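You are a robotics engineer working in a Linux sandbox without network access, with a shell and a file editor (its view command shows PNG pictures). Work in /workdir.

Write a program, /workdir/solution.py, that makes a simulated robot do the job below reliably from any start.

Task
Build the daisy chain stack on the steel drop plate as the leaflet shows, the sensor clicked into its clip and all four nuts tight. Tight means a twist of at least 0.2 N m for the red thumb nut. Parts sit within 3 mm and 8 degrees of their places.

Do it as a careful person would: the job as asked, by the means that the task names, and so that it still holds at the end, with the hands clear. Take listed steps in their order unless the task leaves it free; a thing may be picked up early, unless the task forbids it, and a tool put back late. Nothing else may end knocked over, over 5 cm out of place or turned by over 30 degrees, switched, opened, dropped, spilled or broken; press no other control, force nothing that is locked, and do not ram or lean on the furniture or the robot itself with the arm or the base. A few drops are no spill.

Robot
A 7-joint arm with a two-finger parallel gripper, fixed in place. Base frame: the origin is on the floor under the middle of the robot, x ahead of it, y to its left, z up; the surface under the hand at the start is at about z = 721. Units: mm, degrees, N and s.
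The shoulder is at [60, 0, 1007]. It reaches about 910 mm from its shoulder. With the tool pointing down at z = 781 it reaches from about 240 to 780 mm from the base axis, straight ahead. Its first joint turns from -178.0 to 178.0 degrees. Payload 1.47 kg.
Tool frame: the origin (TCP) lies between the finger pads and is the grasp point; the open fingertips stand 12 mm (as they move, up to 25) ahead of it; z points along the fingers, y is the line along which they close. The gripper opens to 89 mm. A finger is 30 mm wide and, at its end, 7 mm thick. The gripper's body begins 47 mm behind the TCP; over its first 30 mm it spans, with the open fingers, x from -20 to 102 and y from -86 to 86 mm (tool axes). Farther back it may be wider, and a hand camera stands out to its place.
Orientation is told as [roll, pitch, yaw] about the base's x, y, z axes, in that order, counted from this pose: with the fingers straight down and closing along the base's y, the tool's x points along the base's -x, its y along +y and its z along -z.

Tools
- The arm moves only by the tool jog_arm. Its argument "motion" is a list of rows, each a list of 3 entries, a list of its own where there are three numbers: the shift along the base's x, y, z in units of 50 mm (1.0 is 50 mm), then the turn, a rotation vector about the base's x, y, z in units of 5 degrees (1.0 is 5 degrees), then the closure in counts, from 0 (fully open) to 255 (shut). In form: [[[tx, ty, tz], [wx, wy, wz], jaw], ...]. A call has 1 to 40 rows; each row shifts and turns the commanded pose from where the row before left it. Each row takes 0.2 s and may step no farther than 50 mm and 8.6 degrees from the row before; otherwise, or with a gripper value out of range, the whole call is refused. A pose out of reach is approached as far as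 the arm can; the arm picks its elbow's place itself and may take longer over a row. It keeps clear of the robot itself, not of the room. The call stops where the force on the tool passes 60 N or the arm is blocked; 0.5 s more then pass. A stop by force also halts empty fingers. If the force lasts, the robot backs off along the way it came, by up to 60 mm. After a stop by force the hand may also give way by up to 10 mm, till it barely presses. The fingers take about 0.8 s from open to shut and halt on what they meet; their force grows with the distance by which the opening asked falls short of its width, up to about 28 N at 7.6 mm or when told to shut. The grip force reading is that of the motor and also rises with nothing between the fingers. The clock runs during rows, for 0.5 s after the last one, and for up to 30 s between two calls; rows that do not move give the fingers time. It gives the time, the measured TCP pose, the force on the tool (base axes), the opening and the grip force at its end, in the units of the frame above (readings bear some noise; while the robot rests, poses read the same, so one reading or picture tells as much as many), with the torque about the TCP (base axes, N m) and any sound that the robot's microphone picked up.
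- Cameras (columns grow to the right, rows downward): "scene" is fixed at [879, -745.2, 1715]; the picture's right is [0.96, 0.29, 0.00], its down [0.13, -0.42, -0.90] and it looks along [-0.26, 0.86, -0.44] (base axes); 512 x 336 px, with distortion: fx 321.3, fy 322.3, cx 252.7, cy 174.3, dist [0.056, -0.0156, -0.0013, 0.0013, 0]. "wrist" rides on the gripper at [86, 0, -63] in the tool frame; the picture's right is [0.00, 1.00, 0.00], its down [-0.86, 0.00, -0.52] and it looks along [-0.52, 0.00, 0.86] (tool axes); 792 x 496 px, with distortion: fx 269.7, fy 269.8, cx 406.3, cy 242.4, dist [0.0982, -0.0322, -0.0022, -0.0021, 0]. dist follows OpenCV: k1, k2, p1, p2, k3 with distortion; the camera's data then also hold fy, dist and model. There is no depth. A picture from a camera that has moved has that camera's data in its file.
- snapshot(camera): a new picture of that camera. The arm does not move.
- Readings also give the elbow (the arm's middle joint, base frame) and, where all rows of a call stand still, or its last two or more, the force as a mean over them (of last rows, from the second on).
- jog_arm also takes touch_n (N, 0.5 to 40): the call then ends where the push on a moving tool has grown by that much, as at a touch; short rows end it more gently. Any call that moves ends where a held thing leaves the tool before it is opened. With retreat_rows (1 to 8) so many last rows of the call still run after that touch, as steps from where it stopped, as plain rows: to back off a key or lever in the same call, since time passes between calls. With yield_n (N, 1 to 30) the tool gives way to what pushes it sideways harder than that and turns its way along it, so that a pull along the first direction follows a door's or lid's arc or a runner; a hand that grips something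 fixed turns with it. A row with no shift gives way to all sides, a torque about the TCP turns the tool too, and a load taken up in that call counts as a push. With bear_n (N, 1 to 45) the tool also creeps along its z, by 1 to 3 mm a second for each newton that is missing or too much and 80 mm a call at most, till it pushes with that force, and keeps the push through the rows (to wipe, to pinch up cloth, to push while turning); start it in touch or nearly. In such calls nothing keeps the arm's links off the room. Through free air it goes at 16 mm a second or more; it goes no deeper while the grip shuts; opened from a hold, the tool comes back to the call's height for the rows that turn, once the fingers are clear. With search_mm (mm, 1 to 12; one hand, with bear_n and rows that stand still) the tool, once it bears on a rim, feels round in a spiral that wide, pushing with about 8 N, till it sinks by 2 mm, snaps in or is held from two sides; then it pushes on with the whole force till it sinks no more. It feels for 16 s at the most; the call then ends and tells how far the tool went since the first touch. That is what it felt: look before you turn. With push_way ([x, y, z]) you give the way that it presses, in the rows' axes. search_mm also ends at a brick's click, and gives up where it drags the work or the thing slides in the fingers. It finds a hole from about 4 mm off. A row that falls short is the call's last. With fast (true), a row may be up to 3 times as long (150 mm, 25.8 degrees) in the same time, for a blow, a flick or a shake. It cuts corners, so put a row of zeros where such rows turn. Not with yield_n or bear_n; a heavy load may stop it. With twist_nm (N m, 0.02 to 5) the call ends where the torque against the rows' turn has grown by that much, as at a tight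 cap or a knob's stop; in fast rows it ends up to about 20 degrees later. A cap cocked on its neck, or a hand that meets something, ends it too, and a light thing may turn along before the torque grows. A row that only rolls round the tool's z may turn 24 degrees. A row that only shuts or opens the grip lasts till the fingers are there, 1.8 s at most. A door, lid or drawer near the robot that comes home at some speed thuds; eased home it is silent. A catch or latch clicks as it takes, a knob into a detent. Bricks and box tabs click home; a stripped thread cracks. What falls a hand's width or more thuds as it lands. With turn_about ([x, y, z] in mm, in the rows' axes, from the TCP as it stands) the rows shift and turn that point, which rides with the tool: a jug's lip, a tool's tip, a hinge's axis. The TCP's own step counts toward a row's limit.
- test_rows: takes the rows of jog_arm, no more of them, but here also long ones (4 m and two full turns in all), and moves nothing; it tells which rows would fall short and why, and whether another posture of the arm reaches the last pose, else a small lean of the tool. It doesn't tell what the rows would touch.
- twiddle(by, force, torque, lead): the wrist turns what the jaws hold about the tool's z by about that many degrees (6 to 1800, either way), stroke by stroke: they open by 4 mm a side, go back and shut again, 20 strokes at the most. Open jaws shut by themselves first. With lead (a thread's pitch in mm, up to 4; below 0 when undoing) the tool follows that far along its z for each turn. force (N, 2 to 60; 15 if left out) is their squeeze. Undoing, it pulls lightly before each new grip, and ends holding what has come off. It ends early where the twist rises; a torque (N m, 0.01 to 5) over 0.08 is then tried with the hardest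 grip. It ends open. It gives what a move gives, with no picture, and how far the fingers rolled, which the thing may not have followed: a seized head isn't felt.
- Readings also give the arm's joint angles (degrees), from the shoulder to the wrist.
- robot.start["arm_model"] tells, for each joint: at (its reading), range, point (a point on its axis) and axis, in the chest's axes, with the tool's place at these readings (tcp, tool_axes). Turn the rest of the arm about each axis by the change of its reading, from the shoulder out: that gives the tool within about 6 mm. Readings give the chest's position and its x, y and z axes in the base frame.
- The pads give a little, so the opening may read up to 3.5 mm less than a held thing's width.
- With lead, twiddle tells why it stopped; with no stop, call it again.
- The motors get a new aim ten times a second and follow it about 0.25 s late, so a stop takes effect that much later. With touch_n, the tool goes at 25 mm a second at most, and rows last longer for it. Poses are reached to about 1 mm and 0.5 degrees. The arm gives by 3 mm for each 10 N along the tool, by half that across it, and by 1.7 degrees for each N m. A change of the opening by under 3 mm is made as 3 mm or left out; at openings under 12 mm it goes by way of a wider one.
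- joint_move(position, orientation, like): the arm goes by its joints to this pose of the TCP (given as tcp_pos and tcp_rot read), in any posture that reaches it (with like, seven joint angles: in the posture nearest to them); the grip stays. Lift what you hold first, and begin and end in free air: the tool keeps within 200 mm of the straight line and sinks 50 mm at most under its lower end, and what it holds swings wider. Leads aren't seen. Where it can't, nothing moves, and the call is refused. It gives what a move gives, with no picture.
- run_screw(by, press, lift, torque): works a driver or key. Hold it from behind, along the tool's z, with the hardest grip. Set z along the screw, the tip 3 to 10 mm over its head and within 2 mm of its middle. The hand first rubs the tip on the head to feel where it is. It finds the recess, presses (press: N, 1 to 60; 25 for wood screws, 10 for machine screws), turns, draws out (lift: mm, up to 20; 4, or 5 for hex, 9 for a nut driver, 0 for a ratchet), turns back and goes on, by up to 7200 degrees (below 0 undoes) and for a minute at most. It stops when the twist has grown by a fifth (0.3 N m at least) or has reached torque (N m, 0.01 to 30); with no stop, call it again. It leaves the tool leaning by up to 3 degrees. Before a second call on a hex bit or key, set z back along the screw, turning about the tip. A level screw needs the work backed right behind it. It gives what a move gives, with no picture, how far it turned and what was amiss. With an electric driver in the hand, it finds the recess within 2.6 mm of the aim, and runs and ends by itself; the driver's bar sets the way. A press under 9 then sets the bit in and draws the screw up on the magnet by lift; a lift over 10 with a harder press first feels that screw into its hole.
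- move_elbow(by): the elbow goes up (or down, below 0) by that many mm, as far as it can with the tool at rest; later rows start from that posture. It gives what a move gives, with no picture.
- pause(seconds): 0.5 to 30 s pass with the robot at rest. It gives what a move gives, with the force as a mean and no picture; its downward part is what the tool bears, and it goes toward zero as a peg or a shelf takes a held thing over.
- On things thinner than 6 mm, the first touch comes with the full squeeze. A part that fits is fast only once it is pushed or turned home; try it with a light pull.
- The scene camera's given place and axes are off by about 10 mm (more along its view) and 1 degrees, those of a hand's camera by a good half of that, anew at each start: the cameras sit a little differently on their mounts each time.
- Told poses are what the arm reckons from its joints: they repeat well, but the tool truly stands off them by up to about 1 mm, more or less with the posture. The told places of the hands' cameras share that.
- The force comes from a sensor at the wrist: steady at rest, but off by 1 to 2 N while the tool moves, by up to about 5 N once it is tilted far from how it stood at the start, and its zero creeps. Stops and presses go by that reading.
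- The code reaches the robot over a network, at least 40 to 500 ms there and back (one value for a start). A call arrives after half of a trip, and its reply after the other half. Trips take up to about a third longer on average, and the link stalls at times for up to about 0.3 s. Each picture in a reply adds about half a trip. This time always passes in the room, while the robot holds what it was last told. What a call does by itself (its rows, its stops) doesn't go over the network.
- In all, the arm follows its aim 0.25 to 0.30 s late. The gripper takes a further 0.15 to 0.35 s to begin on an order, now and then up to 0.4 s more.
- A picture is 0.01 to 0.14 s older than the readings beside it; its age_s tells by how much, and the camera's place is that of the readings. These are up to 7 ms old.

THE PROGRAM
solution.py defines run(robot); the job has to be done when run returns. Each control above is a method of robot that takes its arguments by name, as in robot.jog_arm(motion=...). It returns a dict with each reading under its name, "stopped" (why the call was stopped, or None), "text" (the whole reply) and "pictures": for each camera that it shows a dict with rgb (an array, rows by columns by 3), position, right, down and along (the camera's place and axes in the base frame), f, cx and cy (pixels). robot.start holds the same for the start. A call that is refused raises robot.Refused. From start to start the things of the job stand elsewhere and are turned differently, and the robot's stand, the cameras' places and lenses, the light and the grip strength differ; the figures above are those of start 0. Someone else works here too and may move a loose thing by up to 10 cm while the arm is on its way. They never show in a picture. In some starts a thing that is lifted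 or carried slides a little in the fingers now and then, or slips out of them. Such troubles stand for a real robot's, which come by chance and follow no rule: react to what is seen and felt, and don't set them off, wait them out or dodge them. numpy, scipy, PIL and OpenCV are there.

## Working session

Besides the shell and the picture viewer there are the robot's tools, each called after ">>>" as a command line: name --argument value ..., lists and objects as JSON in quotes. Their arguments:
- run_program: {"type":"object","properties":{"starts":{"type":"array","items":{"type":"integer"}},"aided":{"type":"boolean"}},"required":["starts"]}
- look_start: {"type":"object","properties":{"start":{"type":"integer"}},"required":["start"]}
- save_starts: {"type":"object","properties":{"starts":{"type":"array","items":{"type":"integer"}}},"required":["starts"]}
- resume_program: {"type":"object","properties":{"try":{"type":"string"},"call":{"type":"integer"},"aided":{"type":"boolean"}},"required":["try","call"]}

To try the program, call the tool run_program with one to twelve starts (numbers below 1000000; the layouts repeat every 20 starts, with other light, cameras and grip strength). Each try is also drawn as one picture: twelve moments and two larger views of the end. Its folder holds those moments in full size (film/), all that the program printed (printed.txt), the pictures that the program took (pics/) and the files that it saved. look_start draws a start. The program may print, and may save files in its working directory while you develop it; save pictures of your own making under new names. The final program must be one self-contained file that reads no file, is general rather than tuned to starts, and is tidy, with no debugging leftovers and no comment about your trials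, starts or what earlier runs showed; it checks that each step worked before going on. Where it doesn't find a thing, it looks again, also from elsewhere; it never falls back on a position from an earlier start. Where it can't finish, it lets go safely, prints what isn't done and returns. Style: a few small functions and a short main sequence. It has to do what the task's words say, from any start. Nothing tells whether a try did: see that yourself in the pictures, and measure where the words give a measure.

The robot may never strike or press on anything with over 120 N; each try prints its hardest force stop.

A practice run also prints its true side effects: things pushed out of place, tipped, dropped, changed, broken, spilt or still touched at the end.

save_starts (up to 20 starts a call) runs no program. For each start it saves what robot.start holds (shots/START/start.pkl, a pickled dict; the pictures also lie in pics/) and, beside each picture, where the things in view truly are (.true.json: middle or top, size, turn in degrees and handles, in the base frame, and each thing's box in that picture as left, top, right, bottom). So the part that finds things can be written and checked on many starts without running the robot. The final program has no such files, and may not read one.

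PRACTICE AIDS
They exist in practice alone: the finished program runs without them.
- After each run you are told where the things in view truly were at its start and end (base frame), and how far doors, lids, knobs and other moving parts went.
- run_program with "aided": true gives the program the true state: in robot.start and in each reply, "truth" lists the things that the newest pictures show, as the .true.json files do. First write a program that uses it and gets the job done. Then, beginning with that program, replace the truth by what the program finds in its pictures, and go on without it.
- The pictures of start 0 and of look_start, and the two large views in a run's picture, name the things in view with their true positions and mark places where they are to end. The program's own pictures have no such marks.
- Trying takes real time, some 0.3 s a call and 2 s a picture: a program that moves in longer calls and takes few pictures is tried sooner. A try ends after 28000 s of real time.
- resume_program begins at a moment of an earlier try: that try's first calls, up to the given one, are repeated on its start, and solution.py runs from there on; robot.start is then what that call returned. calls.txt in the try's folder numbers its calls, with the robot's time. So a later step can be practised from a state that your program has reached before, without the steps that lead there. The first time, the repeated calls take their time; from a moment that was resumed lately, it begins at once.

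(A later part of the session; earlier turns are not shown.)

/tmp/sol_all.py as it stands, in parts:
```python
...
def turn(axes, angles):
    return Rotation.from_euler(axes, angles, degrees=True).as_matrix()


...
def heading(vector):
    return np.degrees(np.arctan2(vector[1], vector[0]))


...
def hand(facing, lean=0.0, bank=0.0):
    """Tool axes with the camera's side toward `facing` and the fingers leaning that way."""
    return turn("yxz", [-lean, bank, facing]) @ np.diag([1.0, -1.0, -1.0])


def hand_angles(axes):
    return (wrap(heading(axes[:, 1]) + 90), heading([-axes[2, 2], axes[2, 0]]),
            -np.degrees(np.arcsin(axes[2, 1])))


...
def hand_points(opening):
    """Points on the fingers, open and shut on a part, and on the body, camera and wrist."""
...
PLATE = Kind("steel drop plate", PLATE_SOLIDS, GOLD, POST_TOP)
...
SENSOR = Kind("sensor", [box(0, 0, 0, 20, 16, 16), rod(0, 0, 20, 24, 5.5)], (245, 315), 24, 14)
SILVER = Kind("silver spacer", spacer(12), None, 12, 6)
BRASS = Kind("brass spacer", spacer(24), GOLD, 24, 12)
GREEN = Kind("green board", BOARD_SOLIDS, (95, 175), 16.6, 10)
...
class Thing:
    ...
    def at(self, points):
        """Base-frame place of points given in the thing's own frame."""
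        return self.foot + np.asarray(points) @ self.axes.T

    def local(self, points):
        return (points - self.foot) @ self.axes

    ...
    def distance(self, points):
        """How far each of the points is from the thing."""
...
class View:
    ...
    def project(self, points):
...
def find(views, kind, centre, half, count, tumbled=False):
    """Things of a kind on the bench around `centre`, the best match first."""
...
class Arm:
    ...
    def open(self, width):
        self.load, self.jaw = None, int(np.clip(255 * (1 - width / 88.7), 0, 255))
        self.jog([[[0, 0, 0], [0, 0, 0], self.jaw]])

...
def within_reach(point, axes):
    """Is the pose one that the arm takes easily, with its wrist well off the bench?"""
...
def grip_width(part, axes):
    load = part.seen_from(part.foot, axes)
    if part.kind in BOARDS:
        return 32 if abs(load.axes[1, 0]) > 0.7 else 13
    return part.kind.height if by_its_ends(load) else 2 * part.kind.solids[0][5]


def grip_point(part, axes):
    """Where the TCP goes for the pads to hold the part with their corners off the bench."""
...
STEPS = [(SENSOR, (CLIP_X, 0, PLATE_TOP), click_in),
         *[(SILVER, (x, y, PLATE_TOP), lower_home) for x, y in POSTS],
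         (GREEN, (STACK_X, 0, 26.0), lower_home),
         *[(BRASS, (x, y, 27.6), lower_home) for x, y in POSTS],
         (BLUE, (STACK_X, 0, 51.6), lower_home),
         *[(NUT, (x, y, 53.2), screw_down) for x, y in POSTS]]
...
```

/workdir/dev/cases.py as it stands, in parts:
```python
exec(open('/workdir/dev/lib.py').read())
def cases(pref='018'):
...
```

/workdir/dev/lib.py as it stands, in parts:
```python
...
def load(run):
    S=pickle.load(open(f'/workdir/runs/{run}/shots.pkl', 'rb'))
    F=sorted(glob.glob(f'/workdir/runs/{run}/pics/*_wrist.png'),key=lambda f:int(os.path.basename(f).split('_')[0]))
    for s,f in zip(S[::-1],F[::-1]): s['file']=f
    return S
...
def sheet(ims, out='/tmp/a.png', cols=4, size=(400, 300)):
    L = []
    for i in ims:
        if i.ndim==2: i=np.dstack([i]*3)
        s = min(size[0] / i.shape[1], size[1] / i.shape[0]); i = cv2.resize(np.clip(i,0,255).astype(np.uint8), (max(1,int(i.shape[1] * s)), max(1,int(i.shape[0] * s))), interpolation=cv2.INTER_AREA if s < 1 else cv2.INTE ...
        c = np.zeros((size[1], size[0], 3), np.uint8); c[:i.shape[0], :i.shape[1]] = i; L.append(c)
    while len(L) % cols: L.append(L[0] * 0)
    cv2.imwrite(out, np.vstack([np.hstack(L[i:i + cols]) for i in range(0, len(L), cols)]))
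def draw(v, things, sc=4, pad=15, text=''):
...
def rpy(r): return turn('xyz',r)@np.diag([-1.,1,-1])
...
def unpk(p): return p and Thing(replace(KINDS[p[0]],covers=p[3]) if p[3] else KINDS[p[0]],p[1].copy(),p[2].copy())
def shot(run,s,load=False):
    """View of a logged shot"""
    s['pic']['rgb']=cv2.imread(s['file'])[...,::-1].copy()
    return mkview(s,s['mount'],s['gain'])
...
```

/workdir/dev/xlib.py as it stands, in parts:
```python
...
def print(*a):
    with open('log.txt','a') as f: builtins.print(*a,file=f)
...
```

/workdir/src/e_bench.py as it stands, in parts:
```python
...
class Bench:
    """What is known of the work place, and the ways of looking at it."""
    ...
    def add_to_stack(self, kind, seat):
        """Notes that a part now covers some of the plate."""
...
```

>>> run_program --starts '[46,47,48,64,63,65,66,69]' --aided true

```text
start 46: the program ran to its end; ended at 984 s after 576 calls; force stops 0; side effects: none; picture: runs/019_start46/film.png
truly, at the start (base frame, mm): short silver spacer middle [704.0, -23.0, 733.0], turned -159.0 degrees; long brass spacer middle [620.0, 376.0, 739.0], turned 113.0 degrees; short silver spacer middle [579.0, -78.0, 733.0], turned -21.0 degrees; long brass spacer middle [489.0, 108.0, 739.0], turned -177.0 degrees; short silver spacer middle [388.0, 238.0, 733.0], turned 12.0 degrees; long brass spacer middle [316.0, -6.0, 739.0], turned 146.0 degrees; short silver spacer middle [615.0, 47.0, 739.0], turned 73.0 degrees; long brass spacer middle [378.0, 325.0, 739.0], turned -148.0 degrees; green daisy chain board middle [322.0, 437.0, 736.0], turned -112.0 degrees; blue daisy chain board middle [553.0, 470.0, 736.0], turned -178.0 degrees; red thumb nut middle [639.0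, 217.0, 735.0], turned 7.0 degrees; red thumb nut middle [468.0, -109.0, 735.0], turned 18.0 degrees; red thumb nut middle [482.0, 26.0, 741.0], turned -144.0 degrees; red thumb nut middle [323.0, 146.0, 735.0], turned 140.0 degrees; purple shock sensor middle [637.0, 324.0, 735.0], turned 24.0 degrees; steel drop plate middle [472.0, 231.0, 758.0], turned -84.0 degrees
truly, at the end (base frame, mm): long brass spacer middle [489.0, 108.0, 739.0], turned -177.0 degrees; short silver spacer middle [494.0, 305.0, 747.0], turned 23.0 degrees; long brass spacer middle [316.0, -6.0, 739.0], turned 146.0 degrees; long brass spacer middle [378.0, 325.0, 739.0], turned -148.0 degrees; green daisy chain board middle [530.0, 123.0, 755.0], turned -85.0 degrees; blue daisy chain board middle [553.0, 470.0, 736.0], turned -178.0 degrees; red thumb nut middle [468.0, -109.0, 735.0], turned 18.0 degrees; red thumb nut middle [482.0, 26.0, 741.0], turned -144.0 degrees; red thumb nut middle [323.0, 146.0, 735.0], turned 140.0 degrees; purple shock sensor middle [481.0, 152.0, 753.0], turned 96.0 degrees

start 47: the program ran to its end; ended at 941 s after 561 calls; force stops 0; side effects: none; picture: runs/019_start47/film.png
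truly, at the start (base frame, mm): short silver spacer middle [188.0, 343.0, 716.0], turned -35.0 degrees; long brass spacer middle [352.0, 515.0, 722.0], turned 100.0 degrees; short silver spacer middle [380.0, 453.0, 716.0], turned 123.0 degrees; long brass spacer middle [381.0, 133.0, 722.0], turned 32.0 degrees; short silver spacer middle [100.0, 477.0, 716.0], turned 26.0 degrees; long brass spacer middle [331.0, 208.0, 722.0], turned -6.0 degrees; short silver spacer middle [582.0, 424.0, 716.0], turned -25.0 degrees; long brass spacer middle [156.0, 371.0, 722.0], turned 116.0 degrees; green daisy chain board middle [10.0, 618.0, 719.0], turned 145.0 degrees; blue daisy chain board middle [313.0, 657.0, 719.0], turned 125.0 degrees; red thumb nut middle [602.0, 616.0, 718.0], turned -176.0 degrees; red thumb nut middle [80.0, 424.0, 718.0], turned 138.0 degrees; red thumb nut middle [532.0, 285.0, 718.0], turned 159.0 degrees; red thumb nut middle [278.0, 314.0, 718.0], turned -37.0 degrees; purple shock sensor middle [144.0, 568.0, 718.0], turned -173.0 degrees; steel drop plate middle [248.0, 487.0, 741.0], turned -41.0 degrees
truly, at the end (base frame, mm): long brass spacer middle [260.0, 439.0, 750.0], turned 58.0 degrees; long brass spacer middle [297.0, 483.0, 750.0], turned 104.0 degrees; green daisy chain board middle [237.0, 498.0, 745.0], turned -41.0 degrees; blue daisy chain board middle [237.0, 498.0, 770.0], turned -41.0 degrees; red thumb nut middle [602.0, 616.0, 718.0], turned -176.0 degrees; red thumb nut middle [71.0, 409.0, 720.0], turned 144.0 degrees; red thumb nut middle [532.0, 285.0, 718.0], turned 159.0 degrees; red thumb nut middle [278.0, 314.0, 718.0], turned -37.0 degrees; purple shock sensor middle [308.0, 436.0, 737.0], turned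 -40.0 degrees; steel drop plate middle [248.0, 487.0, 741.0], turned -41.0 degrees; red banana plug middle [527.0, 236.0, 717.0], turned 29.0 degrees

start 48: the program ran to its end; ended at 917 s after 593 calls; force stops 0; side effects: none; picture: runs/019_start48/film.png
truly, at the start (base frame, mm): short silver spacer middle [501.0, 464.0, 719.0], turned 3.0 degrees; long brass spacer middle [459.0, 365.0, 731.0], turned -175.0 degrees; short silver spacer middle [382.0, 409.0, 719.0], turned 66.0 degrees; long brass spacer middle [449.0, 507.0, 725.0], turned -163.0 degrees; short silver spacer middle [430.0, 137.0, 719.0], turned -111.0 degrees; long brass spacer middle [457.0, 281.0, 731.0], turned 104.0 degrees; short silver spacer middle [170.0, 390.0, 719.0], turned 151.0 degrees; long brass spacer middle [546.0, 441.0, 725.0], turned 162.0 degrees; green daisy chain board middle [34.0, 497.0, 721.0], turned 4.0 degrees; blue daisy chain board middle [115.0, 654.0, 721.0], turned -60.0 degrees; red thumb nut middle [361.0, 593.0, 720.0], turned -69.0 degrees; red thumb nut middle [535.0, 277.0, 720.0], turned -46.0 degrees; red thumb nut middle [408.0, 464.0, 720.0], turned 49.0 degrees; red thumb nut middle [320.0, 327.0, 720.0], turned 155.0 degrees; purple shock sensor middle [311.0, 536.0, 721.0], turned 154.0 degrees; steel drop plate middle [258.0, 455.0, 743.0], turned -38.0 degrees
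truly, at the end (base frame, mm): short silver spacer middle [184.0, 477.0, 733.0], turned 79.0 degrees; long brass spacer middle [459.0, 365.0, 731.0], turned -175.0 degrees; short silver spacer middle [219.0, 522.0, 733.0], turned -17.0 degrees; long brass spacer middle [449.0, 507.0, 725.0], turned -163.0 degrees; short silver spacer middle [307.0, 453.0, 733.0], turned -70.0 degrees; long brass spacer middle [457.0, 281.0, 731.0], turned 104.0 degrees; short silver spacer middle [247.0, 385.0, 719.0], turned -22.0 degrees; long brass spacer middle [546.0, 441.0, 725.0], turned 162.0 degrees; green daisy chain board middle [34.0, 497.0, 721.0], turned 4.0 degrees; blue daisy chain board middle [115.0, 654.0, 721.0], turned -60.0 degrees; red thumb nut middle [361.0, 593.0, 720.0], turned -69.0 degrees; red thumb nut middle [535.0, 277.0, 720.0], turned -46.0 degrees; red thumb nut middle [408.0, 464.0, 720.0], turned 49.0 degrees; red thumb nut middle [320.0, 327.0, 720.0], turned 155.0 degrees; purple shock sensor middle [320.0, 406.0, 739.0], turned 142.0 degrees; steel drop plate middle [258.0, 455.0, 743.0], turned -38.0 degrees
Stopped: the silver spacer isn't gripped squarely. Not fitted: silver spacer, green board, brass spacer, brass spacer, brass spacer, brass spacer, blue board

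start 64: the program ran to its end; ended at 893 s after 463 calls; force stops 0; side effects: none; picture: runs/019_start64/film.png
truly, at the start (base frame, mm): short silver spacer middle [396.0, 296.0, 730.0], turned -89.0 degrees; long brass spacer middle [439.0, 541.0, 736.0], turned 90.0 degrees; long brass spacer middle [513.0, 536.0, 736.0], turned 78.0 degrees; short silver spacer middle [680.0, 295.0, 730.0], turned 30.0 degrees; long brass spacer middle [468.0, 465.0, 736.0], turned 104.0 degrees; short silver spacer middle [310.0, 337.0, 730.0], turned 126.0 degrees; long brass spacer middle [240.0, 354.0, 736.0], turned -178.0 degrees; green daisy chain board middle [312.0, 782.0, 732.0], turned 44.0 degrees; blue daisy chain board middle [247.0, 648.0, 732.0], turned -32.0 degrees; red thumb nut middle [500.0, 293.0, 737.0], turned -120.0 degrees; red thumb nut middle [720.0, 247.0, 731.0], turned 1.0 degrees; red thumb nut middle [532.0, 140.0, 731.0], turned 168.0 degrees; red thumb nut middle [336.0, 285.0, 731.0], turned -166.0 degrees; purple shock sensor middle [419.0, 624.0, 732.0], turned 70.0 degrees; steel drop plate middle [373.0, 452.0, 754.0], turned -46.0 degrees
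truly, at the end (base frame, mm): short silver spacer middle [344.0, 523.0, 744.0], turned -69.0 degrees; long brass spacer middle [439.0, 541.0, 736.0], turned 90.0 degrees; short silver spacer middle [302.0, 483.0, 744.0], turned 40.0 degrees; long brass spacer middle [513.0, 536.0, 736.0], turned 78.0 degrees; short silver spacer middle [403.0, 409.0, 744.0], turned 12.0 degrees; long brass spacer middle [468.0, 465.0, 736.0], turned 104.0 degrees; short silver spacer middle [421.0, 443.0, 744.0], turned 138.0 degrees; long brass spacer middle [240.0, 354.0, 736.0], turned -178.0 degrees; green daisy chain board middle [312.0, 782.0, 732.0], turned 44.0 degrees; blue daisy chain board middle [247.0, 648.0, 732.0], turned -32.0 degrees; red thumb nut middle [500.0, 293.0, 737.0], turned -120.0 degrees; red thumb nut middle [720.0, 247.0, 731.0], turned 1.0 degrees; red thumb nut middle [532.0, 140.0, 731.0], turned 168.0 degrees; red thumb nut middle [336.0, 285.0, 731.0], turned -166.0 degrees; purple shock sensor middle [428.0, 395.0, 750.0], turned -47.0 degrees
Stopped: it is out of reach. Not fitted: silver spacer, green board, brass spacer, brass spacer, brass spacer, brass spacer, blue board

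start 63: the program ran to its end; ended at 1637 s after 1121 calls; force stops 0; side effects: none; picture: runs/019_start63/film.png
truly, at the start (base frame, mm): short silver spacer middle [439.0, 235.0, 725.0], turned 90.0 degrees; long brass spacer middle [289.0, 306.0, 725.0], turned 82.0 degrees; short silver spacer middle [474.0, 283.0, 725.0], turned -164.0 degrees; long brass spacer middle [509.0, 165.0, 725.0], turned 148.0 degrees; short silver spacer middle [545.0, 545.0, 719.0], turned -126.0 degrees; long brass spacer middle [548.0, 354.0, 731.0], turned -165.0 degrees; short silver spacer middle [605.0, 302.0, 719.0], turned 132.0 degrees; long brass spacer middle [722.0, 396.0, 725.0], turned -71.0 degrees; green daisy chain board middle [129.0, 594.0, 721.0], turned 35.0 degrees; blue daisy chain board middle [220.0, 460.0, 721.0], turned -71.0 degrees; red thumb nut middle [508.0, 391.0, 727.0], turned 71.0 degrees; red thumb nut middle [344.0, 401.0, 720.0], turned -128.0 degrees; red thumb nut middle [369.0, 240.0, 720.0], turned 174.0 degrees; purple shock sensor middle [273.0, 752.0, 721.0], turned -167.0 degrees; steel drop plate middle [354.0, 512.0, 743.0], turned -47.0 degrees
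truly, at the end (base frame, mm): long brass spacer middle [327.0, 584.0, 752.0], turned 87.0 degrees; short silver spacer middle [327.0, 584.0, 733.0], turned 43.0 degrees; long brass spacer middle [403.0, 502.0, 752.0], turned -177.0 degrees; short silver spacer middle [360.0, 462.0, 733.0], turned 123.0 degrees; long brass spacer middle [499.0, 325.0, 725.0], turned -50.0 degrees; short silver spacer middle [284.0, 545.0, 733.0], turned -115.0 degrees; long brass spacer middle [284.0, 545.0, 752.0], turned 161.0 degrees; green daisy chain board middle [344.0, 524.0, 747.0], turned -47.0 degrees; blue daisy chain board middle [220.0, 460.0, 721.0], turned -71.0 degrees; red thumb nut middle [442.0, 608.0, 720.0], turned 99.0 degrees; red thumb nut middle [508.0, 391.0, 727.0], turned 71.0 degrees; red thumb nut middle [344.0, 401.0, 720.0], turned -128.0 degrees; red thumb nut middle [369.0, 240.0, 720.0], turned 174.0 degrees; purple shock sensor middle [408.0, 453.0, 739.0], turned 43.0 degrees
Stopped: no loose brass spacer was found. Not fitted: brass spacer, blue board

start 65: the program ran to its end; ended at 627 s after 439 calls; force stops 0; side effects: none; picture: runs/019_start65/film.png
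truly, at the start (base frame, mm): short silver spacer middle [508.0, 194.0, 730.0], turned 119.0 degrees; long brass spacer middle [268.0, 279.0, 736.0], turned -22.0 degrees; short silver spacer middle [255.0, 374.0, 730.0], turned -22.0 degrees; long brass spacer middle [316.0, 684.0, 736.0], turned 144.0 degrees; short silver spacer middle [387.0, 180.0, 730.0], turned 178.0 degrees; long brass spacer middle [310.0, 373.0, 736.0], turned -85.0 degrees; short silver spacer middle [581.0, 250.0, 730.0], turned 164.0 degrees; long brass spacer middle [283.0, 338.0, 736.0], turned 51.0 degrees; green daisy chain board middle [109.0, 461.0, 732.0], turned 97.0 degrees; blue daisy chain board middle [203.0, 661.0, 732.0], turned 56.0 degrees; red thumb nut middle [428.0, 318.0, 737.0], turned 4.0 degrees; red thumb nut middle [452.0, 514.0, 731.0], turned -122.0 degrees; red thumb nut middle [442.0, 626.0, 731.0], turned 108.0 degrees; red thumb nut middle [395.0, 601.0, 731.0], turned 123.0 degrees; purple shock sensor middle [127.0, 712.0, 732.0], turned 1.0 degrees; steel drop plate middle [289.0, 500.0, 754.0], turned -39.0 degrees
truly, at the end (base frame, mm): short silver spacer middle [215.0, 523.0, 744.0], turned 170.0 degrees; long brass spacer middle [268.0, 279.0, 736.0], turned -22.0 degrees; short silver spacer middle [252.0, 568.0, 744.0], turned -2.0 degrees; long brass spacer middle [316.0, 684.0, 736.0], turned 144.0 degrees; long brass spacer middle [310.0, 373.0, 736.0], turned -85.0 degrees; long brass spacer middle [283.0, 338.0, 736.0], turned 51.0 degrees; green daisy chain board middle [284.0, 492.0, 775.0], turned -39.0 degrees; red thumb nut middle [428.0, 318.0, 737.0], turned 4.0 degrees; red thumb nut middle [452.0, 514.0, 731.0], turned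 -122.0 degrees; red thumb nut middle [442.0, 626.0, 731.0], turned 108.0 degrees; red thumb nut middle [395.0, 601.0, 731.0], turned 123.0 degrees; steel drop plate middle [289.0, 500.0, 754.0], turned -39.0 degrees; daisy chain stack leaflet middle [444.0, 811.0, 856.0], turned -36.0 degrees

start 66: the program ran to its end; ended at 818 s after 568 calls; force stops 0; side effects: none; picture: runs/019_start66/film.png
truly, at the start (base frame, mm): short silver spacer middle [704.0, -23.0, 733.0], turned -159.0 degrees; long brass spacer middle [620.0, 376.0, 739.0], turned 113.0 degrees; short silver spacer middle [579.0, -78.0, 733.0], turned -21.0 degrees; long brass spacer middle [489.0, 108.0, 739.0], turned -177.0 degrees; short silver spacer middle [388.0, 238.0, 733.0], turned 12.0 degrees; long brass spacer middle [316.0, -6.0, 739.0], turned 146.0 degrees; short silver spacer middle [615.0, 47.0, 739.0], turned 73.0 degrees; long brass spacer middle [378.0, 325.0, 739.0], turned -148.0 degrees; green daisy chain board middle [322.0, 437.0, 736.0], turned -112.0 degrees; blue daisy chain board middle [553.0, 470.0, 736.0], turned -178.0 degrees; red thumb nut middle [639.0, 217.0, 735.0], turned 7.0 degrees; red thumb nut middle [468.0, -109.0, 735.0], turned 18.0 degrees; red thumb nut middle [482.0, 26.0, 741.0], turned -144.0 degrees; red thumb nut middle [323.0, 146.0, 735.0], turned 140.0 degrees; purple shock sensor middle [637.0, 324.0, 735.0], turned 24.0 degrees; red banana plug middle [538.0, -189.0, 733.0], turned -84.0 degrees
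truly, at the end (base frame, mm): green daisy chain board middle [470.0, 248.0, 762.0], turned -84.0 degrees; blue daisy chain board middle [471.0, 246.0, 787.0], turned -85.0 degrees; red thumb nut middle [639.0, 217.0, 735.0], turned 7.0 degrees; red thumb nut middle [468.0, -109.0, 735.0], turned 18.0 degrees; red thumb nut middle [482.0, 26.0, 741.0], turned -144.0 degrees; red thumb nut middle [323.0, 146.0, 735.0], turned 140.0 degrees; purple shock sensor middle [480.0, 152.0, 753.0], turned 96.0 degrees; steel drop plate middle [472.0, 231.0, 758.0], turned -84.0 degrees; daisy chain stack leaflet middle [803.0, 319.0, 860.0], turned -91.0 degrees

start 69: the program ran to its end; ended at 835 s after 584 calls; force stops 0; side effects: none; picture: runs/019_start69/film.png
truly, at the start (base frame, mm): short silver spacer middle [425.0, 554.0, 727.0], turned 14.0 degrees; long brass spacer middle [624.0, 282.0, 733.0], turned -154.0 degrees; short silver spacer middle [479.0, 72.0, 727.0], turned 169.0 degrees; long brass spacer middle [677.0, 281.0, 733.0], turned -44.0 degrees; long brass spacer middle [629.0, 399.0, 733.0], turned 125.0 degrees; long brass spacer middle [398.0, 147.0, 733.0], turned 100.0 degrees; green daisy chain board middle [262.0, 335.0, 729.0], turned -45.0 degrees; blue daisy chain board middle [193.0, 636.0, 729.0], turned -44.0 degrees; red thumb nut middle [383.0, 597.0, 728.0], turned -30.0 degrees; red thumb nut middle [662.0, 474.0, 728.0], turned 133.0 degrees; red thumb nut middle [311.0, 603.0, 728.0], turned -132.0 degrees; red thumb nut middle [452.0, 493.0, 728.0], turned 179.0 degrees; red test lead middle [517.0, 108.0, 723.0]; red banana plug middle [593.0, 219.0, 727.0], turned -54.0 degrees; red banana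 plug middle [641.0, 111.0, 727.0], turned -75.0 degrees; steel drop plate middle [315.0, 463.0, 751.0], turned -45.0 degrees
truly, at the end (base frame, mm): short silver spacer middle [283.0, 525.0, 741.0], turned 144.0 degrees; long brass spacer middle [624.0, 282.0, 733.0], turned -154.0 degrees; short silver spacer middle [479.0, 72.0, 727.0], turned 169.0 degrees; long brass spacer middle [677.0, 281.0, 733.0], turned -44.0 degrees; short silver spacer middle [176.0, 451.0, 727.0], turned 53.0 degrees; long brass spacer middle [629.0, 399.0, 733.0], turned 125.0 degrees; short silver spacer middle [46.0, 550.0, 727.0], turned -130.0 degrees; long brass spacer middle [398.0, 147.0, 733.0], turned 100.0 degrees; green daisy chain board middle [262.0, 335.0, 729.0], turned -45.0 degrees; blue daisy chain board middle [193.0, 636.0, 729.0], turned -44.0 degrees; red thumb nut middle [383.0, 597.0, 728.0], turned -30.0 degrees; red thumb nut middle [662.0, 474.0, 728.0], turned 133.0 degrees; red thumb nut middle [311.0, 603.0, 728.0], turned -132.0 degrees; red thumb nut middle [452.0, 493.0, 728.0], turned 179.0 degrees; purple shock sensor middle [371.0, 407.0, 747.0], turned -136.0 degrees; steel drop plate middle [315.0, 463.0, 751.0], turned -45.0 degrees
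Stopped: the silver spacer didn't go home. Not fitted: silver spacer, silver spacer, silver spacer, silver spacer, green board, brass spacer, brass spacer, brass spacer, brass spacer, blue board
```

```bash
cd /workdir && sed -i 's/| sed -E .s\/MISHAP \/\/;/| grep -v "MISHAP.*slipped" | sed -E '"'"'s\/MISHAP \/\/; s\/(INJECTED DROP [a-z]+) .*\/\\1\/;/' dev/M && cat dev/M | tail -1 | cut -c1-400; dev/M 019 | cut -c1-140
```

```text
for d in /workdir/runs/$1*; do echo "== $(basename $d) done at: $(grep DONE $d/log.txt | awk '{printf "%s ",$2}')"; grep "MISHAP\|INJECTED\|NUTCHECK\|REFUSED\|CRASH\|Error" $d/log.txt | grep -v "MISHAP.*slipped" | sed -E 's/MISHAP //; s/(INJECTED DROP [a-z]+) .*/\1/; s/fetch\.//; s/__init__//' | cut -c1-150 | awk '{k=$0; sub(/^[0-9]+ [0-9]+ /,"",k); if(k==p){printf ",%s",$1}else{printf "\n  %s @%s
== 019_start46 done at: 251 293 334 380 430 
  INJECTED DROP green @281
  locate no loose green board was found @490
  CRASH Traceback (most recent call last): @576
== 019_start47 done at: 199 271 321 440 494 552 597 641 685 736 935 
  pick.grasp the silver spacer has moved @192
  INJECTED DROP blue @464
== 019_start48 done at: 211 284 321 486 
  INJECTED DROP silver @141
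  locate.look_closely.plan_grasp.choose it is out of reach @149
  INJECTED DROP silver @256
  locate.look_closely.plan_grasp.choose it is out of reach @270
  pick.plan_grasp.choose it is out of reach @367,402
  locate.look_closely.plan_grasp.choose it is out of reach @437,472
  pick.plan_grasp.choose it is out of reach @484,519
  locate.look_closely.plan_grasp.choose it is out of reach @549
  pick.grasp the silver spacer isn't gripped squarely @591
== 019_start63 done at: 538 675 722 766 1032 1156 1195 1275 1352 
  INJECTED DROP sensor @81
  put_on.line_up the sensor has slid in the fingers @160
  locate.look_closely.plan_grasp.choose it is out of reach @195,290
  INJECTED DROP silver @544
  INJECTED DROP green @674
  INJECTED DROP brass @789
  locate.look_closely.plan_grasp.choose it is out of reach @797
  locate no loose brass spacer was found @910,940,970,1000,1030,1060,1090,1120
== 019_start64 done at: 374 423 471 526 
  INJECTED DROP sensor @102
  INJECTED DROP silver @306
  locate.look_closely.plan_grasp.choose it is out of reach @314,344
  pick.plan_grasp.choose it is out of reach @379
  locate.look_closely.plan_grasp.choose it is out of reach @392,401
  pick.grasp the silver spacer has moved @420
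  locate.look_closely.plan_grasp.choose it is out of reach @462
== 019_start65 done at: 390 423 468 506 538 
  INJECTED DROP sensor @103
  put_on.line_up the sensor has slid in the fingers @202
  INJECTED DROP silver @272
  locate.look_closely.plan_grasp.choose it is out of reach @281
  INJECTED DROP silver @367
  INJECTED DROP green @392
  CRASH Traceback (most recent call last): @439
== 019_start66 done at: 212 249 288 328 370 412 448 485 564 638 814 
  INJECTED DROP brass @360
  locate.look_closely.plan_grasp.choose it is out of reach @368
  INJECTED DROP blue @477
== 019_start69 done at: 400 
  locate.look_closely.plan_grasp.choose it is out of reach @93
  INJECTED DROP sensor @160
  INJECTED DROP silver @290
  lower_home the silver spacer didn't go home @334,376,418,457,496,535,577
```

```bash
cd /workdir && for s in 46 65; do grep -A60 CRASH runs/019_start$s/log.txt | tail -9 | cut -c1-200; done; dev/L 019_start69 286 345 | grep -v "TRUE\|sight" | cut -c1-190 | awk 'NR<14 || /lower_home|on_seat|feel/'
```

```text
  File "solution.py", line 270, in sample
    return np.float32(cv2.remap(image, np.float32(pixels), None, cv2.INTER_LINEAR,
                      ~~~~~~~~~^^^^^^^^^^^^^^^^^^^^^^^^^^^^^^^^^^^^^^^^^^^^^^^^^^^
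                                borderMode=cv2.BORDER_REPLICATE))
                                ^^^^^^^^^^^^^^^^^^^^^^^^^^^^^^^^
cv2.error: OpenCV(4.12.0) /io/opencv/modules/imgproc/src/imgwarp.cpp:1703: error: (-215:Assertion failed) !_map1.empty() in function 'remap'


576 984 END real 1150
  File "solution.py", line 270, in sample
    return np.float32(cv2.remap(image, np.float32(pixels), None, cv2.INTER_LINEAR,
                      ~~~~~~~~~^^^^^^^^^^^^^^^^^^^^^^^^^^^^^^^^^^^^^^^^^^^^^^^^^^^
                                borderMode=cv2.BORDER_REPLICATE))
                                ^^^^^^^^^^^^^^^^^^^^^^^^^^^^^^^^
cv2.error: OpenCV(4.12.0) /io/opencv/modules/imgproc/src/imgwarp.cpp:1703: error: (-215:Assertion failed) !_map1.empty() in function 'remap'


439 627 END real 762
286 420 grasp {touch_n: 4} [423.6 553.7 748.9] [0.1 -0.1 71.7] F [0.2 0.2 0.2] w 29.6 J7 147 
287 421 grasp.shut.open [423.6 553.5 749.4] [0.1 -0.1 71.7] F [0.1 0.3 0.4] w 13.5 J7 147 
292 439 recover.let_go.open [145.6 457.4 835.8] [0.1 -0.1 18.6] F [0.2 0.0 0.0] w 26.0 J7 -126 
297 444 > on_seat.follow_plate steel [314.65 463.82 720.6 ] yaw -45.2 tilt 0.0/-33 s=0.57 match 0.57
297 444 > on_seat.rate silver [285.56 536.45 734.44] yaw -45.2 tilt 0.0/-33 s=0.04 loc [-72.03 30.53 13.84]
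298 445 straighten {by: 200} [316.0 520.4 835.6] [0.1 -0.1 18.6] F [0.1 -0.1 0.0] w 88.9 J7 -144 
304 452 > look_closely.search.find silver spacer: 
304 452 > look_closely.search.find silver spacer: silver [282.32 522.96 734.6 ] yaw -0.0 tilt 0.0/-143 s=0.58 | silver [45.4 549.58 720.6 ] yaw 0.0 tilt 0.0/94 s=0.57 | s
304 452 > look_closely.search.find silver spacer: silver [282.38 523.03 734.6 ] yaw -0.0 tilt 0.0/-161 s=0.58
309 459 > look_closely.search.find silver spacer: 
309 459 > look_closely.search.find silver spacer: 
309 459 > look_closely.search.find silver spacer: 
309 459 > look_closely.search.find silver spacer: 
331 490 feel_way_in.feel {touch_n: 4} [285.2 534.9 803.8] [0.0 -0.2 -112.8] F [0.1 0.2 0.0] w 13.3 J7 -21 foot [-71.87 28.93 54.8 ] 
332 493 lower_home.feel {touch_n: 7} [285.4 535.1 775.1] [0.1 -0.2 -112.9] F [0.1 -0.2 1.4] w 13.3 J7 -22 foot [-71.83 29.23 26.1 ] STOP 10: touch
333 494 lower_home.feel {touch_n: 7} [285.4 535.2 775.1] [0.1 -0.2 -112.9] F [-0.3 -0.4 1.8] w 13.3 J7 -23 foot [-71.9 29.3 26.1] STOP 4: touch
334 495 lower_home.feel {touch_n: 7} [285.3 535.2 775.1] [0.1 -0.2 -112.8] F [0.0 -0.4 1.6] w 13.3 J7 -23 foot [-71.97 29.23 26.1 ] STOP 4: touch
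334 495 MISHAP lower_home the silver spacer didnt go home
335 500 recover.feel {touch_n: 9} [285.7 535.0 835.5] [0.0 -0.2 -112.8] F [0.0 -0.3 -0.1] w 13.3 J7 -20 foot [-71.59 29.36 86.5 ] 
339 510 recover.set_down.feel {touch_n: 3} [175.8 451.7 749.2] [0.0 0.0 -104.0] F [-0.2 0.0 0.6] w 13.3 J7 -26 foot [-90.03 -107.18 0.2 ] STOP 14: touch
```

```bash
cd /workdir && python - <<'E'
exec(open('/workdir/dev/lib.py').read())
ims=[]
for run,lo,hi,p,h in [('019_start69',291,300,(283,525,741),50),('019_start48',257,600,(247,385,719),70),('019_start64',307,600,(403,409,744),70),('019_start63',790,1200,(499,325,725),50),('019_start46',282,600,(530,123,755),130)]:
    S=[s for s in load(run) if lo<=s['n']<=hi]; p=np.array(p,float)
    S=sorted(S,key=lambda s:np.linalg.norm(s['r']['tcp_pos']+rpy(s['r']['tcp_rot'])[:,2]*100-p))[:2]
    for s in S:
        v=shot(run,s); u=v.project(p[None])[0].clip([h,h],[792-h,496-h]).astype(int)
        im=cv2.resize(np.clip(v.rgb*v.gain,0,255).astype(np.uint8)[u[1]-h:u[1]+h,u[0]-h:u[0]+h,::-1],(300,300),interpolation=cv2.INTER_CUBIC)
        cv2.putText(im,run[9:]+' %d'%s['n'],(3,18),0,.6,(0,0,255),2); ims.append(im)
    print(run,unpk(s['plate']).local(p))
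sheet(ims,cols=5,size=(300,300))
E
```

```text
019_start69 [-66.27  21.35  20.4 ]
019_start48 [ 34.05 -59.99   7.6 ]
019_start64 [50.59 -8.09 20.1 ]
019_start63 [235.18 -20.14  11.7 ]
019_start46 [111.85  45.72  27.1 ]
```

View /tmp/a.png

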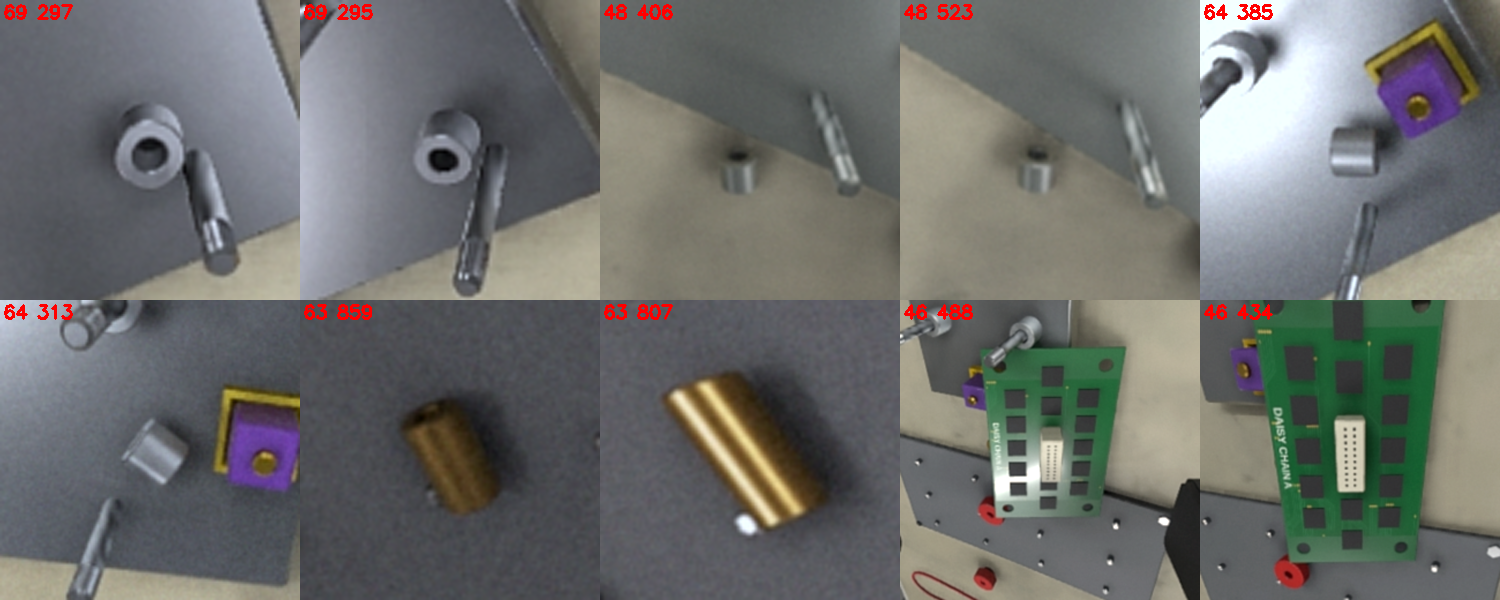

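```bash
cd /workdir && grep "find green" runs/019_start46/log.txt | sed -n '3,12p' | sed -E 's/fetch.locate.//' | cut -c1-170; grep "find brass" runs/019_start63/log.txt | awk '$1>790 && $1<890' | sed -E 's/fetch.locate.//' | cut -c1-170 | grep "s=" | head -8
cat > /tmp/mc.py <<'E'
exec(open('/workdir/dev/lib.py').read())
from multiprocessing import Pool
class A: load=None
b=Bench(A()); b.plate=Thing(PLATE,turn('z',-45),np.array([320,470,721.])); b.add_to_stack(SENSOR,STEPS[0][1]); b.add_to_stack(SILVER,STEPS[1][1])
def one(seed):
    r=np.random.default_rng(seed)
    while 1:
        x,y=r.uniform(-115,115),r.uniform(-72,72); on=abs(x)<95 and abs(y)<51; m=b.plate.at([x,y,7+14*on])
        if b.plate.distance(m)>6.5: break
    ax=turn('yz',[90,r.uniform(0,360)]); part=Thing(SILVER,ax,m-6*ax[:,2]); out={}
    for skew,f,lean,aside,gap in product((0,-25,25),range(0,360,90),range(-35,61,10),(0,-9,9),(16,8)):
        key=(skew!=0,aside!=0,gap!=16)
        if out.get(key,0)>1.5: continue
        axes=turn('z',heading(ax[:,2])+skew)@hand(f,lean); p=grip_point(part,axes)+aside*hand(hand_angles(axes)[0])[:,0]
        if not within_reach(p,axes): continue
        P=p+hand_points(round(grip_width(part,axes)+gap))@axes.T
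        out[key]=max(out.get(key,0),b.plate.distance(P[P[:,2]<790]).min())
    return [max(v for k,v in out.items() if all(a<=c for a,c in zip(k,K)))>1.5 for K in KS]
KS=list(product((0,1),repeat=3))
with Pool(4) as p: R=np.array(p.map(one,range(160)))
for K,v in zip(KS,R.mean(0)): print('skew,aside,narrow',K,round(v,2))
E
OMP_NUM_THREADS=1 python /tmp/mc.py
```

```text
294 479   > look_closely.search.find green board: 
294 479   > look_closely.search.find green board: 
317 510   > take_stock.find green board: 
317 510   > take_stock.search.find green board: green  [525.81 121.13 748.3 ] yaw -85.1 tilt 23.6/9 s=0.50
322 526   > look_closely.search.find green board: 
322 526   > look_closely.search.find green board: 
345 563   > take_stock.find green board: 
345 563   > take_stock.search.find green board: green  [526.1  121.13 747.86] yaw -85.2 tilt 23.7/10 s=0.57
350 579   > look_closely.search.find green board: 
350 579   > look_closely.search.find green board: 
809 1243   > look_closely.search.find brass spacer: brass  [508.75 165.31 713.3 ] yaw -0.0 tilt 0.0/35 s=0.63
840 1285   > look_closely.search.find brass spacer: brass  [722.12 395.68 713.3 ] yaw 0.0 tilt 0.0/-178 s=0.60
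861 1320   > look_closely.search.find brass spacer: brass  [559.75 235.81 713.3 ] yaw -0.0 tilt 0.0/27 s=0.63
skew,aside,narrow (0, 0, 0) 0.57
skew,aside,narrow (0, 0, 1) 0.61
skew,aside,narrow (0, 1, 0) 0.79
skew,aside,narrow (0, 1, 1) 0.84
skew,aside,narrow (1, 0, 0) 0.76
skew,aside,narrow (1, 0, 1) 0.76
skew,aside,narrow (1, 1, 0) 0.95
skew,aside,narrow (1, 1, 1) 0.96
```

```bash
cd /workdir && python - <<'E'
exec(open('/workdir/dev/lib.py').read())
ims=[]; _p=propped_pose; _ls=least_squares; _r=rate
def least_squares(*a,**k):
    r=_ls(*a,**k); print(round(r.cost,1),end=' '); return r
def propped_pose(V,b):
    r=_p(V,b); print(b.foot,r.foot,r.score,len(V))
    for v in V: ims.append(draw(v,[r],sc=1,pad=150))
    return r
run='019_start46'; S={s['n']:s for s in load(run)}
V=[shot(run,S[n]) for n in (320,322)]
find(V,GREEN,np.array([528,121,S[320]['z']]),170,1,True)
def rate(V,t):
    r=_r(V,t); print(t.foot,t.upright,r); ims.append(draw(V[0],[t],sc=4)); return r
run='019_start63'; S={s['n']:s for s in load(run)}
for ns in ((807,809),(859,861)):
    V=[shot(run,S[n]) for n in ns]
    find(V,BRASS,np.array([499,325,S[807]['z']]),30,1,True)
V=[shot(run,s) for n,s in S.items() if 888<n<=910]; print(len(V))
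find(V,BRASS,np.array([499,325,S[807]['z']]),30,1,True)
sheet(ims,cols=5,size=(320,260))
E
```

```text
83.0 29.3 93.0 83.0 29.3 119.4 84.1 29.3 105.2 [524.72 115.7  727.55] [526.97 118.04 743.  ] 0.16809157054923501 2
[491.71 314.97 720.2 ] False 0.3755398168982649
[490.25 316.54 726.2 ] False 0.418682491712414
10
[489.2  316.65 726.2 ] False 0.3624221381934442
```

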